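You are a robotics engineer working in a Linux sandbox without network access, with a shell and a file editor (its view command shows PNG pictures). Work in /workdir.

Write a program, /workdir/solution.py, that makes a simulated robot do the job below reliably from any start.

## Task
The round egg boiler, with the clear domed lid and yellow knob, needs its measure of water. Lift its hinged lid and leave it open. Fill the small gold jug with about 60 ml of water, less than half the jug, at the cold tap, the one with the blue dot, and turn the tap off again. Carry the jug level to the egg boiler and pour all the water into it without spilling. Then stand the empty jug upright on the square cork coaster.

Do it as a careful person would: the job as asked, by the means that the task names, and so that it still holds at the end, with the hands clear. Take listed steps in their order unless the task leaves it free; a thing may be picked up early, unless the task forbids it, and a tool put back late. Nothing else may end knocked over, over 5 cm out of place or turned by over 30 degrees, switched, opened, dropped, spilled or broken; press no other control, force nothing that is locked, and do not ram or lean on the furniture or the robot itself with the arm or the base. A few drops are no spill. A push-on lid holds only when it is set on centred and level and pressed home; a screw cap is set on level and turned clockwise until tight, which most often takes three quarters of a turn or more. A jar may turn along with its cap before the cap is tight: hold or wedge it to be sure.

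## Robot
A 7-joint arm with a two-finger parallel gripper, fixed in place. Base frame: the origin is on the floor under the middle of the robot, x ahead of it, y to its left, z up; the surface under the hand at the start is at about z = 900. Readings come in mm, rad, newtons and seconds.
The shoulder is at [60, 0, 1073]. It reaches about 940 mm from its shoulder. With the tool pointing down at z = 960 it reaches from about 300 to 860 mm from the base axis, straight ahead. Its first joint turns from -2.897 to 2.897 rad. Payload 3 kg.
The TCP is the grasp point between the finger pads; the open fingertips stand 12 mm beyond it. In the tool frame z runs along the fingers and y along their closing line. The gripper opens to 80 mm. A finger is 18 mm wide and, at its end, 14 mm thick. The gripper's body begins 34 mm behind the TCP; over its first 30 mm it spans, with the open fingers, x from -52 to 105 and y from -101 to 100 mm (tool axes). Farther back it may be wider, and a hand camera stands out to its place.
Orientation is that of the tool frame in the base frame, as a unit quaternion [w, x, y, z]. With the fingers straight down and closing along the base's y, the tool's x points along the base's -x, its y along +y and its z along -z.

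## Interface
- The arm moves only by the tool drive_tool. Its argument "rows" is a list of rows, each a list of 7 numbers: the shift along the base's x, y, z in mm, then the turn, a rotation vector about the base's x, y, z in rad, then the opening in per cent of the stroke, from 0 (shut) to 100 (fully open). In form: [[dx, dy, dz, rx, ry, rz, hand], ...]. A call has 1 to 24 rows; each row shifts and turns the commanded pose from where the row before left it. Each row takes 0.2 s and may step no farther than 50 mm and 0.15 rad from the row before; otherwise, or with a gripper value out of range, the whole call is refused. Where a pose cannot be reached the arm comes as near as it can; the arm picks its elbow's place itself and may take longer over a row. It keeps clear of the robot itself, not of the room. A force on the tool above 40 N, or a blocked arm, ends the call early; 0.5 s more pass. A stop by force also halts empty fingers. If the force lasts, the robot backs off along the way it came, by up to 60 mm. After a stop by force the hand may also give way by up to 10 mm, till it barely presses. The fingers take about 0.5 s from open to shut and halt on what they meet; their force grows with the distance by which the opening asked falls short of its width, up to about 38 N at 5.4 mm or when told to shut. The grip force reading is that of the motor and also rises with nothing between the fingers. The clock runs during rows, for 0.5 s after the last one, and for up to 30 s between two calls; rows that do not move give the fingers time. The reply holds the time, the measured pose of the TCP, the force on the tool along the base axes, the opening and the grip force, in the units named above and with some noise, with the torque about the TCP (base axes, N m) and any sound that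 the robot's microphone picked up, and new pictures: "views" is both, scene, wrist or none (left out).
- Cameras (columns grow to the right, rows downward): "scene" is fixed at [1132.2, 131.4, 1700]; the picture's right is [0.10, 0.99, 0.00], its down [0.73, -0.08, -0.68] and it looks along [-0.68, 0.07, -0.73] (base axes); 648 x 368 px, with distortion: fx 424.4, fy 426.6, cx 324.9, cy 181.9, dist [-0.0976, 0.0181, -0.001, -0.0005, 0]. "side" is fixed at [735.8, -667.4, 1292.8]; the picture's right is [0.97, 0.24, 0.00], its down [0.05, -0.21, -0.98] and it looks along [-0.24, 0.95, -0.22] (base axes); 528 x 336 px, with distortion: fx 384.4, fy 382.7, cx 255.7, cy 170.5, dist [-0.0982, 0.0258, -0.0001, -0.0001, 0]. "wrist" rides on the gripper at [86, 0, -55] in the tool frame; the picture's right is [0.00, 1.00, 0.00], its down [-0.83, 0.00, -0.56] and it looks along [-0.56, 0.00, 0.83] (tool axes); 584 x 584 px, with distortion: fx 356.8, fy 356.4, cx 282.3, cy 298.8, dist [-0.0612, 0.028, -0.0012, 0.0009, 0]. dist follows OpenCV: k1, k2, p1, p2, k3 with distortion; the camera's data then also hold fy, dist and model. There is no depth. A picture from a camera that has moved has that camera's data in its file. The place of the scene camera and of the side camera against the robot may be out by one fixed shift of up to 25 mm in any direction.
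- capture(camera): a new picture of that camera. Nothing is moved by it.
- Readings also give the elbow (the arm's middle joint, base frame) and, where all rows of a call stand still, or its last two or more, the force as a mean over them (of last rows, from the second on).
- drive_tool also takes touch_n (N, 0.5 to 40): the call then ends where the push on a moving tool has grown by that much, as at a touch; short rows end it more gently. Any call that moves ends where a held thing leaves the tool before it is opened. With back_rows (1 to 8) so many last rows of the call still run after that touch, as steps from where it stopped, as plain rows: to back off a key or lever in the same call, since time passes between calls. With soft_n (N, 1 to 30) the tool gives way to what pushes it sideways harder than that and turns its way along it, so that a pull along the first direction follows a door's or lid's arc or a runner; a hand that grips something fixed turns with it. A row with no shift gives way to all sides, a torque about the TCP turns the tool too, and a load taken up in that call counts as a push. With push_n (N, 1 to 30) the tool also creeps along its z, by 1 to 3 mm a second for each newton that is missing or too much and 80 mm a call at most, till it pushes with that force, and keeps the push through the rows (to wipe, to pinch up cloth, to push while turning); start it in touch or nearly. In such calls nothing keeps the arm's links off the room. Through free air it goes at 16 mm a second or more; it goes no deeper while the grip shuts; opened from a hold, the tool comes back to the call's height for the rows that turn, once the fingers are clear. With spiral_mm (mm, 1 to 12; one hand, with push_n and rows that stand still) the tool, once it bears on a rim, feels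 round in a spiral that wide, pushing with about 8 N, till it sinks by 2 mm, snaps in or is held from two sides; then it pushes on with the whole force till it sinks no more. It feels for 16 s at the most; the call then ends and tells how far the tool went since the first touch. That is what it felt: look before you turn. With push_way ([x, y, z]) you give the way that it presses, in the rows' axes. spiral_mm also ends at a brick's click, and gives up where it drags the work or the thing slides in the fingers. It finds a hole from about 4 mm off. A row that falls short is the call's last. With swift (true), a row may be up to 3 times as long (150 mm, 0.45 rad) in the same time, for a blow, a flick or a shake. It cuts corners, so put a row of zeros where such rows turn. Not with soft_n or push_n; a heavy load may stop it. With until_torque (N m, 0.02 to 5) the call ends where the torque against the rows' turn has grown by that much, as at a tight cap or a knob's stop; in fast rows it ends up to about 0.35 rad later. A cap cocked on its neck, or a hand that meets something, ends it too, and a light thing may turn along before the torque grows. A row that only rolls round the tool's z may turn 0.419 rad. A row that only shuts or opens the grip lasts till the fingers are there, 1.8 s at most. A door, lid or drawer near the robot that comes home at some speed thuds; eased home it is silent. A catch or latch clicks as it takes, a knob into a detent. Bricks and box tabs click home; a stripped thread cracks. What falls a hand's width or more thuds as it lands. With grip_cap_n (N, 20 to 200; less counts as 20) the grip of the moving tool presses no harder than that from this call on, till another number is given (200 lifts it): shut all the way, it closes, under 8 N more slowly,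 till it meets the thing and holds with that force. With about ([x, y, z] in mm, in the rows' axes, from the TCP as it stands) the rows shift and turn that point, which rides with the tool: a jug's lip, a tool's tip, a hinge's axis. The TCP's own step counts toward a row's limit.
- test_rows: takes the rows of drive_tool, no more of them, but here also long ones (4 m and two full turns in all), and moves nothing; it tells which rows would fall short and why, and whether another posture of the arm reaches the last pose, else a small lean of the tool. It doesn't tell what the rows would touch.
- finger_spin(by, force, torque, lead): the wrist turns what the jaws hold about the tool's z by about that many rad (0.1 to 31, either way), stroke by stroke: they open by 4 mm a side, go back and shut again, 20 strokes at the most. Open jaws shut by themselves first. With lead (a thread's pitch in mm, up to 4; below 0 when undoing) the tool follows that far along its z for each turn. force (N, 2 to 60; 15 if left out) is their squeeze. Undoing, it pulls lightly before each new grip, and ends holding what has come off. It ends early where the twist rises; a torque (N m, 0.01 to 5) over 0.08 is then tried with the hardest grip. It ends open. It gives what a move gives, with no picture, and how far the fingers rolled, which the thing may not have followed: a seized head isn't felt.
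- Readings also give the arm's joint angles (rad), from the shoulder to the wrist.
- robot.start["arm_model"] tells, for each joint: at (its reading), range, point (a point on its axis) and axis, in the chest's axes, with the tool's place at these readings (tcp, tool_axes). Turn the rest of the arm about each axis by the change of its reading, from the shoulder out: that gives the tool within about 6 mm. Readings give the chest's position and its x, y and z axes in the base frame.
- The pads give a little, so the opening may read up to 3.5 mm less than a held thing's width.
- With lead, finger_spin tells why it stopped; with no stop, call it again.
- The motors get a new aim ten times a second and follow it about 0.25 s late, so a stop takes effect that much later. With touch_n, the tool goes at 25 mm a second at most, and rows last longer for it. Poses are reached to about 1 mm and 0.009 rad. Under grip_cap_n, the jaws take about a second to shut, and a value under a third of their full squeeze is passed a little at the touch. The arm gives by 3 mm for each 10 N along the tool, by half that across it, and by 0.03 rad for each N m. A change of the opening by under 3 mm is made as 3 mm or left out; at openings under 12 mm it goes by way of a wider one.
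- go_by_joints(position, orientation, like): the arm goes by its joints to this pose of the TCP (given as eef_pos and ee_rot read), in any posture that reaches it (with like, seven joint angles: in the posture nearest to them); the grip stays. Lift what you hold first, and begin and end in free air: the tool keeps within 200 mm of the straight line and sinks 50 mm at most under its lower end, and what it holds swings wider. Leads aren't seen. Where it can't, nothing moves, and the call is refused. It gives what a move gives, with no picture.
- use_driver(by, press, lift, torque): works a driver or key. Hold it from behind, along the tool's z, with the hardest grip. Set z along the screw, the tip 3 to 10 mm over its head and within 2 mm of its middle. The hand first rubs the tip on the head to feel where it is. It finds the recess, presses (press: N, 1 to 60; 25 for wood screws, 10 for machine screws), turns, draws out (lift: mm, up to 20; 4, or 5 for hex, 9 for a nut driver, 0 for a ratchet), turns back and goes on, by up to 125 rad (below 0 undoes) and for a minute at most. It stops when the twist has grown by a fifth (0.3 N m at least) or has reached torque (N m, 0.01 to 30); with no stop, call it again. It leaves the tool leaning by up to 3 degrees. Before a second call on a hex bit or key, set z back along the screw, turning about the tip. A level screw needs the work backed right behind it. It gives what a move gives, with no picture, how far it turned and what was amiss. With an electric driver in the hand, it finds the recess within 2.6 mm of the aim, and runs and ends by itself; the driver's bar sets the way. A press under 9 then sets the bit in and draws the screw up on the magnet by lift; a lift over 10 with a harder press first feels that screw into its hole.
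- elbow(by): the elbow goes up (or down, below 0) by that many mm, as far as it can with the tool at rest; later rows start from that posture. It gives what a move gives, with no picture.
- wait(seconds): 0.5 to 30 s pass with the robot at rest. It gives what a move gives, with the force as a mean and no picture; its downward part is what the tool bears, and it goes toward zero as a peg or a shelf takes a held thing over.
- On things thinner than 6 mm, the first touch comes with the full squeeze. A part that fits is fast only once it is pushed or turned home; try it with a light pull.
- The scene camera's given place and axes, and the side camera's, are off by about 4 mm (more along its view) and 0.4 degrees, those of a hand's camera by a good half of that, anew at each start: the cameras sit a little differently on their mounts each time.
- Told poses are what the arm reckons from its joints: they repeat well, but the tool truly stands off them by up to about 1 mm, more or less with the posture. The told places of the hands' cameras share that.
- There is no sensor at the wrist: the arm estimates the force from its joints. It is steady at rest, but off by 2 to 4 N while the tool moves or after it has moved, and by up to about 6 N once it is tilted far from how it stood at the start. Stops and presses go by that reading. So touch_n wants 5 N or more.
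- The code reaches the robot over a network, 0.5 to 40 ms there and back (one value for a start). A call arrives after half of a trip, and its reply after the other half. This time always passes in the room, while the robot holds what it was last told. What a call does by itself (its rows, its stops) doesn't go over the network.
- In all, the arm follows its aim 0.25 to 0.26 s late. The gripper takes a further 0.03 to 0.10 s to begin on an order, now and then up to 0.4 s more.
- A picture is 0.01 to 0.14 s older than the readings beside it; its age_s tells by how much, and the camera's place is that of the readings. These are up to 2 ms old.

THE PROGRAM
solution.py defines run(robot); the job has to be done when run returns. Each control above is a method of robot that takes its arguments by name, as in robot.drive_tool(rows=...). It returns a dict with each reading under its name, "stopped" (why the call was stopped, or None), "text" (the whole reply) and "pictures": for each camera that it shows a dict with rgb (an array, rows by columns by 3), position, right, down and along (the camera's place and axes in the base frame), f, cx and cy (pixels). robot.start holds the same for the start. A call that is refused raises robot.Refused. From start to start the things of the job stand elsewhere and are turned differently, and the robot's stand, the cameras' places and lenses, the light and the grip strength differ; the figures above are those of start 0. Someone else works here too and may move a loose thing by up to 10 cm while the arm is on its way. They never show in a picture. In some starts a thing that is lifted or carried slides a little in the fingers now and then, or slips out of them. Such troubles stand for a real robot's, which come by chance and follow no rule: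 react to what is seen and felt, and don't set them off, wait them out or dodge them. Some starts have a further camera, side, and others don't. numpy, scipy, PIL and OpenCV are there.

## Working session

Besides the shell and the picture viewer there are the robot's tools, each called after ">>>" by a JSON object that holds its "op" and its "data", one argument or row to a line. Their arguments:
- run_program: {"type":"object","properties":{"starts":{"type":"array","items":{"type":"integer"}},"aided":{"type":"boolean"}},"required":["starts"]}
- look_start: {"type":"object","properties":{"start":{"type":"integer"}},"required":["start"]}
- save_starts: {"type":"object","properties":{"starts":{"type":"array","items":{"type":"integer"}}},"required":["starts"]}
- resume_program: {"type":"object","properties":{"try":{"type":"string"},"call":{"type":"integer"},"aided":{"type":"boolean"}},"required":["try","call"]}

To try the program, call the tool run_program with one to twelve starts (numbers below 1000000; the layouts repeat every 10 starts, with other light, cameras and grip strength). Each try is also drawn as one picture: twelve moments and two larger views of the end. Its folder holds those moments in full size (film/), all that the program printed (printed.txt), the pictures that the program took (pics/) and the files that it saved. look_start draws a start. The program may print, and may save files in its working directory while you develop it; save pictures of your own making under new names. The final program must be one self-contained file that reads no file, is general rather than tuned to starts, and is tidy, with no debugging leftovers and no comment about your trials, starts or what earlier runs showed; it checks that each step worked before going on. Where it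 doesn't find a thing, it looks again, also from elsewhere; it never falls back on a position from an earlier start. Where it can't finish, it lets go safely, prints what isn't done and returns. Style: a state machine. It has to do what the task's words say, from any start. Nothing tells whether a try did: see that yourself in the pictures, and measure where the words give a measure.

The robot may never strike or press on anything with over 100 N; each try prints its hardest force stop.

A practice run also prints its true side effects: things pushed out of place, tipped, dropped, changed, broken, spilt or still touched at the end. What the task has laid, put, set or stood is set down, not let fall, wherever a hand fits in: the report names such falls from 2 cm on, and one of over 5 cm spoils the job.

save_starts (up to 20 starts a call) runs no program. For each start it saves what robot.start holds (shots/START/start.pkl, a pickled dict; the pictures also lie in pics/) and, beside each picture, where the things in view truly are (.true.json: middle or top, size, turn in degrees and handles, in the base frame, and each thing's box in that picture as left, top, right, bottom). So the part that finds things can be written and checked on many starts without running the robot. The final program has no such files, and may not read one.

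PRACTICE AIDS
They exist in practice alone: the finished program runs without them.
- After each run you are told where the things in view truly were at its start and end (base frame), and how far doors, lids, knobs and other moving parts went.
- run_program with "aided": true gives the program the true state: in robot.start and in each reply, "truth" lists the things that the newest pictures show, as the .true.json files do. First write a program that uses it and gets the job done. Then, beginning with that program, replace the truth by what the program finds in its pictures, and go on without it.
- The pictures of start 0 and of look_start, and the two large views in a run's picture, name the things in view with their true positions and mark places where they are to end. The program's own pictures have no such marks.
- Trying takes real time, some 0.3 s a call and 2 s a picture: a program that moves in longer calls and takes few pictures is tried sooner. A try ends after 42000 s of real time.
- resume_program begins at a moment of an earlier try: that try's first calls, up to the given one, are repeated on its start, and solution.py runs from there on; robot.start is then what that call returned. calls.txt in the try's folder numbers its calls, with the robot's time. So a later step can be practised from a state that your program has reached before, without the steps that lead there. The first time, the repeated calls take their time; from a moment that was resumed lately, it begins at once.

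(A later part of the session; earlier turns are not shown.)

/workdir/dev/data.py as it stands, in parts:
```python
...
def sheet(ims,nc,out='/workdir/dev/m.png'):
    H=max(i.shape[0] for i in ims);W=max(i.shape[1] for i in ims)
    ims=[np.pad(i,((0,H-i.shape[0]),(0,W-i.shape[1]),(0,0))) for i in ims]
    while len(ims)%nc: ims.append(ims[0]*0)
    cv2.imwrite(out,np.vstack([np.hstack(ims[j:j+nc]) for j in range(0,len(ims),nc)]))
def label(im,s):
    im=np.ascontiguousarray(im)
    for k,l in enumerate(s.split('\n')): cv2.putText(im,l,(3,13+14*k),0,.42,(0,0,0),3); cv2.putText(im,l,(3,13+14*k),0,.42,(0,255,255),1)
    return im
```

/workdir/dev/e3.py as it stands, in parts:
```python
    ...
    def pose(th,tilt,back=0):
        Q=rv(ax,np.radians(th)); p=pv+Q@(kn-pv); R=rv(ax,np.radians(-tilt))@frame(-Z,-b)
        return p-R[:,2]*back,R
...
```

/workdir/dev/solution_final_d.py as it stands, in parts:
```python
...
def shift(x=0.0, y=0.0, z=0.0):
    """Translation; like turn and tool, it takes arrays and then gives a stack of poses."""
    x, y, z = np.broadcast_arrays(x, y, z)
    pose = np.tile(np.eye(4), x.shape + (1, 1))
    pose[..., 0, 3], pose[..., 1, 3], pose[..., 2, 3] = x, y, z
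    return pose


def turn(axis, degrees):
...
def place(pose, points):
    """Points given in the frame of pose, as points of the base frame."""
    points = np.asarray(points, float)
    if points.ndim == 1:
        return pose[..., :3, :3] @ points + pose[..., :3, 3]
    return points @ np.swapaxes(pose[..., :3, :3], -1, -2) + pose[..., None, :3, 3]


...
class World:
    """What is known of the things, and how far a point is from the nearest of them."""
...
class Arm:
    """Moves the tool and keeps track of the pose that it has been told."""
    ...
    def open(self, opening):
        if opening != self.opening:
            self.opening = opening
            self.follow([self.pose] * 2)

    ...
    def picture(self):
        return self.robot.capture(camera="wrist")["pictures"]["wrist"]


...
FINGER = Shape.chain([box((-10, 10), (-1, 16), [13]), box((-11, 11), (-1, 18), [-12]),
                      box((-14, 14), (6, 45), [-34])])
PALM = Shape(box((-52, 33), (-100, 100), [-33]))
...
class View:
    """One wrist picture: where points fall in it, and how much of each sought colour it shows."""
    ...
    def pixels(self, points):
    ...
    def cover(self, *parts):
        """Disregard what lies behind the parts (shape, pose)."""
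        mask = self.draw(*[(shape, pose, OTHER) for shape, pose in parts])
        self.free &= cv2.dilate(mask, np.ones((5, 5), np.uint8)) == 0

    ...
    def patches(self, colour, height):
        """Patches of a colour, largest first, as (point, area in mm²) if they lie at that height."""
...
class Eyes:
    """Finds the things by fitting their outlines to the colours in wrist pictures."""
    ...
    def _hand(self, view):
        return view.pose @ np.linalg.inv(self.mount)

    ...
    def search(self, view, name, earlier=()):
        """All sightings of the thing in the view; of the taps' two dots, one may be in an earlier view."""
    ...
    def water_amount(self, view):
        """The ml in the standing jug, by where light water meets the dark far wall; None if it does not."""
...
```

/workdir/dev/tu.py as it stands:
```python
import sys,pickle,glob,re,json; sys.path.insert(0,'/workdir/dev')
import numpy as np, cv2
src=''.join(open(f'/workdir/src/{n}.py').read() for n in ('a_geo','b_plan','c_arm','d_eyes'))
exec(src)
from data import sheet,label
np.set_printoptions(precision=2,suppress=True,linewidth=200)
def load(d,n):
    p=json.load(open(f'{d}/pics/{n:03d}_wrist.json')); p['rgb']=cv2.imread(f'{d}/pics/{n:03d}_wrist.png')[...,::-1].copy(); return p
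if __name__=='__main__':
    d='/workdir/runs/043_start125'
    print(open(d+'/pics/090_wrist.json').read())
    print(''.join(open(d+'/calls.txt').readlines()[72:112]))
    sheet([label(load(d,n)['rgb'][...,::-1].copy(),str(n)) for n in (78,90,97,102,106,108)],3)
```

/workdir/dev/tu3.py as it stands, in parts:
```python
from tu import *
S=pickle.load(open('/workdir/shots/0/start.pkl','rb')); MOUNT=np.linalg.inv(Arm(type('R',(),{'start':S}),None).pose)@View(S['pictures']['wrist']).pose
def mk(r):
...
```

View /workdir/runs/044_start130/film.png

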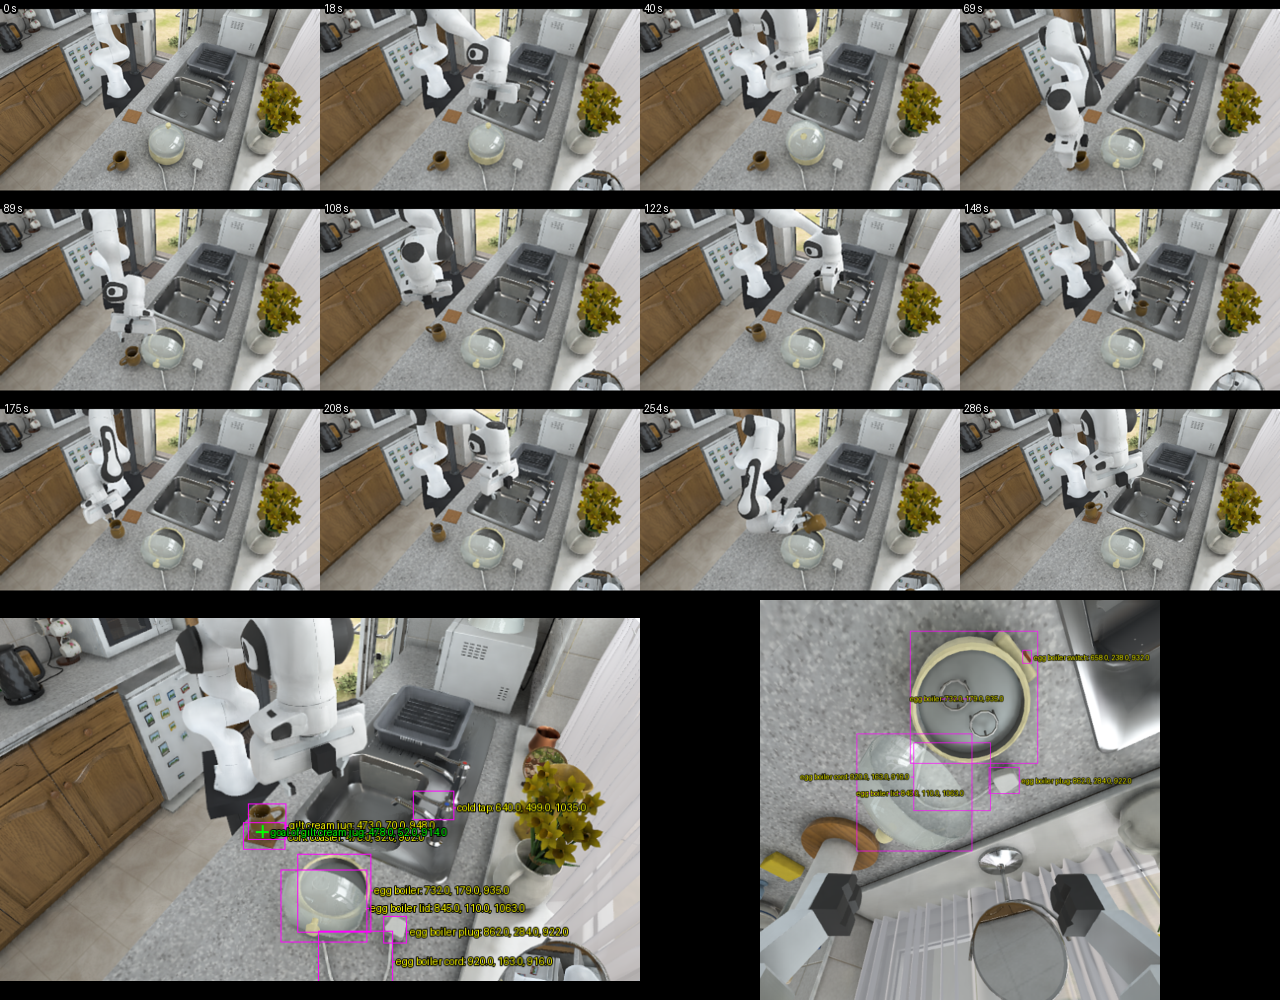

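```bash
cd /workdir/dev; cat > tv5.py <<'E'
from tu import *
import os
S=pickle.load(open('/workdir/shots/0/start.pkl','rb')); MOUNT=np.linalg.inv(Arm(type('R',(),{'start':S}),None).pose)@View(S['pictures']['wrist']).pose
def crop(p,c,k,n=200):
    h=n/2/k; M=np.array([[k,0,k*(h-c[0])],[0,k,k*(h-c[1])]],float)
    return np.uint8(255*(cv2.warpAffine(p['rgb'][...,::-1],M,(n,n),flags=cv2.INTER_CUBIC)/255.)**0.7)
cols=[]
for s in range(130,140):
    d=f'/workdir/runs/044_start{s}'
    ns=sorted(int(os.path.basename(f)[:3]) for f in glob.glob(d+'/pics/*_wrist.png'))
    w=World(); E=Eyes.__new__(Eyes); E.world=w; E.mount=MOUNT
    def view(n):
        p=load(d,n); v=View(p); v.p=p; hand,gap=E._hand(v),shift(y=40)
        v.cover((PALM,hand),(FINGER,hand@gap),(FINGER,hand@turn('z',180)@gap)); return v
    calls=[l.split()[-1] for l in open(d+'/calls.txt')]
    before=sum(c=='capture' for c in calls[:max(i for i,c in enumerate(calls) if c=='wait')])
    amts=[];fill=None
    for n in ns[before+1:before+12]:
        v=view(n); ss=[x for x in E.search(v,'jug') if x.match>.75]
        if not ss: continue
        w.jug=ss[0].pose; D=np.linalg.norm(v.pose[:3,3]-place(w.jug,(0,0,60)))
        if D<200: continue
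        a=E.water_amount(v); amts.append(a and round(a))
        fill=crop(v.p,v.pixels(place(w.jug,(0,0,65))),D/150)
        if len(amts)==2: break
    v=view(ns[-3]); ss=E.search(v,'jug'); c=v.pixels(place(ss[0].pose,(0,0,50))) if ss else (292,292)
    vb=view(ns[-1]); pt=vb.patches('cream',60)[0][0]
    print(s,'ml seen',amts,flush=True)
    cols.append([label(fill,f'{s} filled {amts}'),label(crop(v.p,c,0.85),f'{s} end jug'),label(crop(vb.p,vb.pixels(pt),0.6),f'{s} end boiler')])
sheet([cols[i][k] for g in (range(5),range(5,10)) for k in range(3) for i in g],5)
E
time python3 tv5.py
```

```text
130 ml seen [64, 76]
131 ml seen [62, 67]
132 ml seen [64, 72]
133 ml seen [64, 70]
134 ml seen [61, 64]
135 ml seen [57, 63]
136 ml seen [57, 60]
137 ml seen [59, 62]
138 ml seen [54, 55]
139 ml seen [62, 66]
real	0m20.352s
user	0m20.018s
sys	0m0.337s
```

View /workdir/dev/m.png

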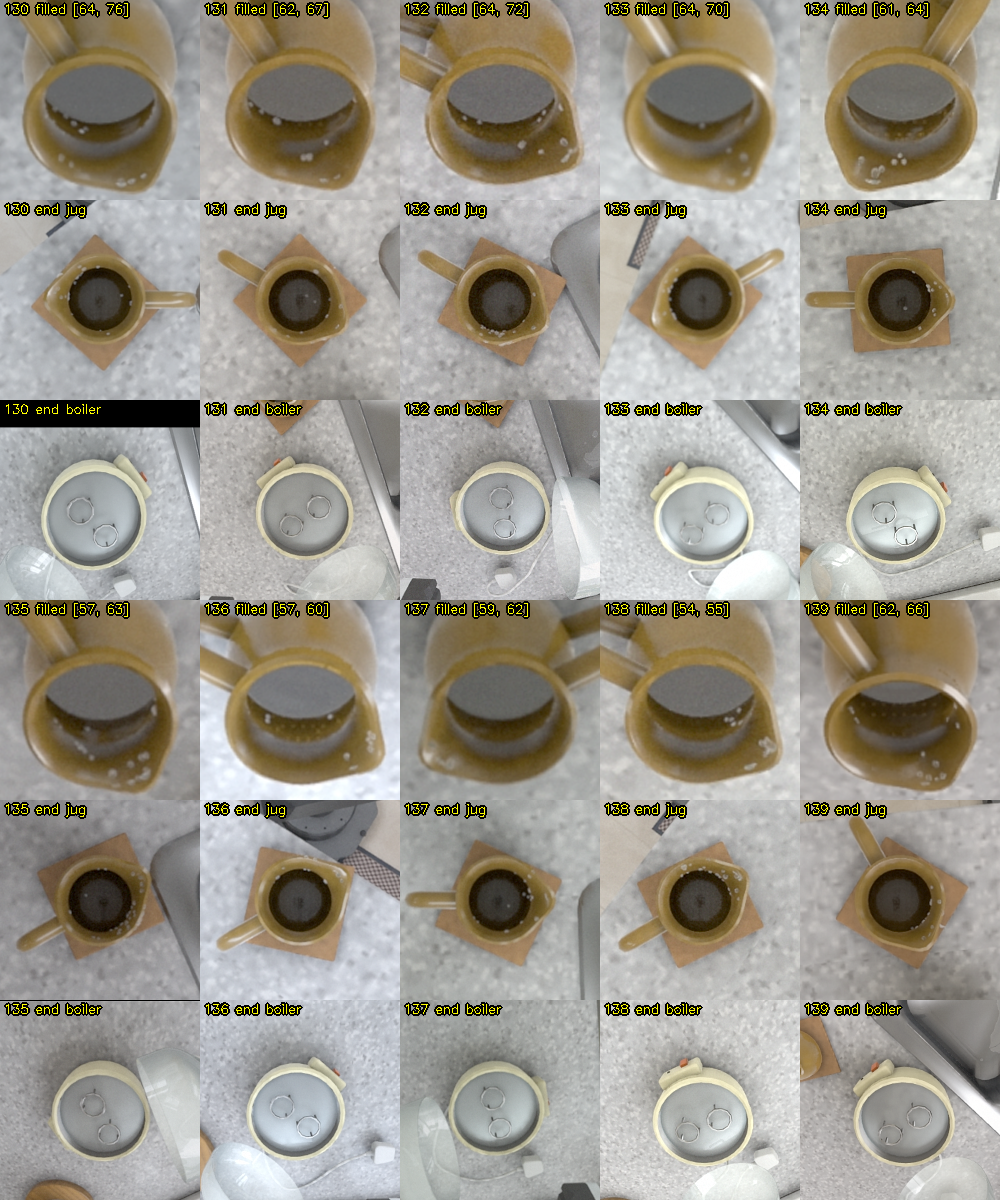

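```bash
cd /workdir; cmp solution.py dev/solution_final_d.py && echo unchanged; python3 -c "import ast;ast.parse(open('solution.py').read());print('parses')"; grep -nE '^(import|from) ' solution.py; echo ---; grep -nEi 'pickle|truth|debug|DBG|imread|imwrite|np\.(load|save)|[^._a-z]open\(|trial|earlier run|start [0-9]|TODO' solution.py; echo ---; grep -n 'print(' solution.py
```

```text
unchanged
parses
8:from collections import Counter, namedtuple
9:from contextlib import suppress
10:from itertools import compress, product
12:import cv2
13:import numpy as np
14:from scipy.optimize import minimize
15:from scipy.spatial.transform import Rotation
---
610:    def open(self, opening):
---
1018:                print(f"{state.__name__}: {trouble}")
1177:        print(f"Done: about {self.poured:.0f} ml poured.")
1207:        print("Not done:", ", ".join(step for step, done in steps.items() if not done) or "the last check")
```

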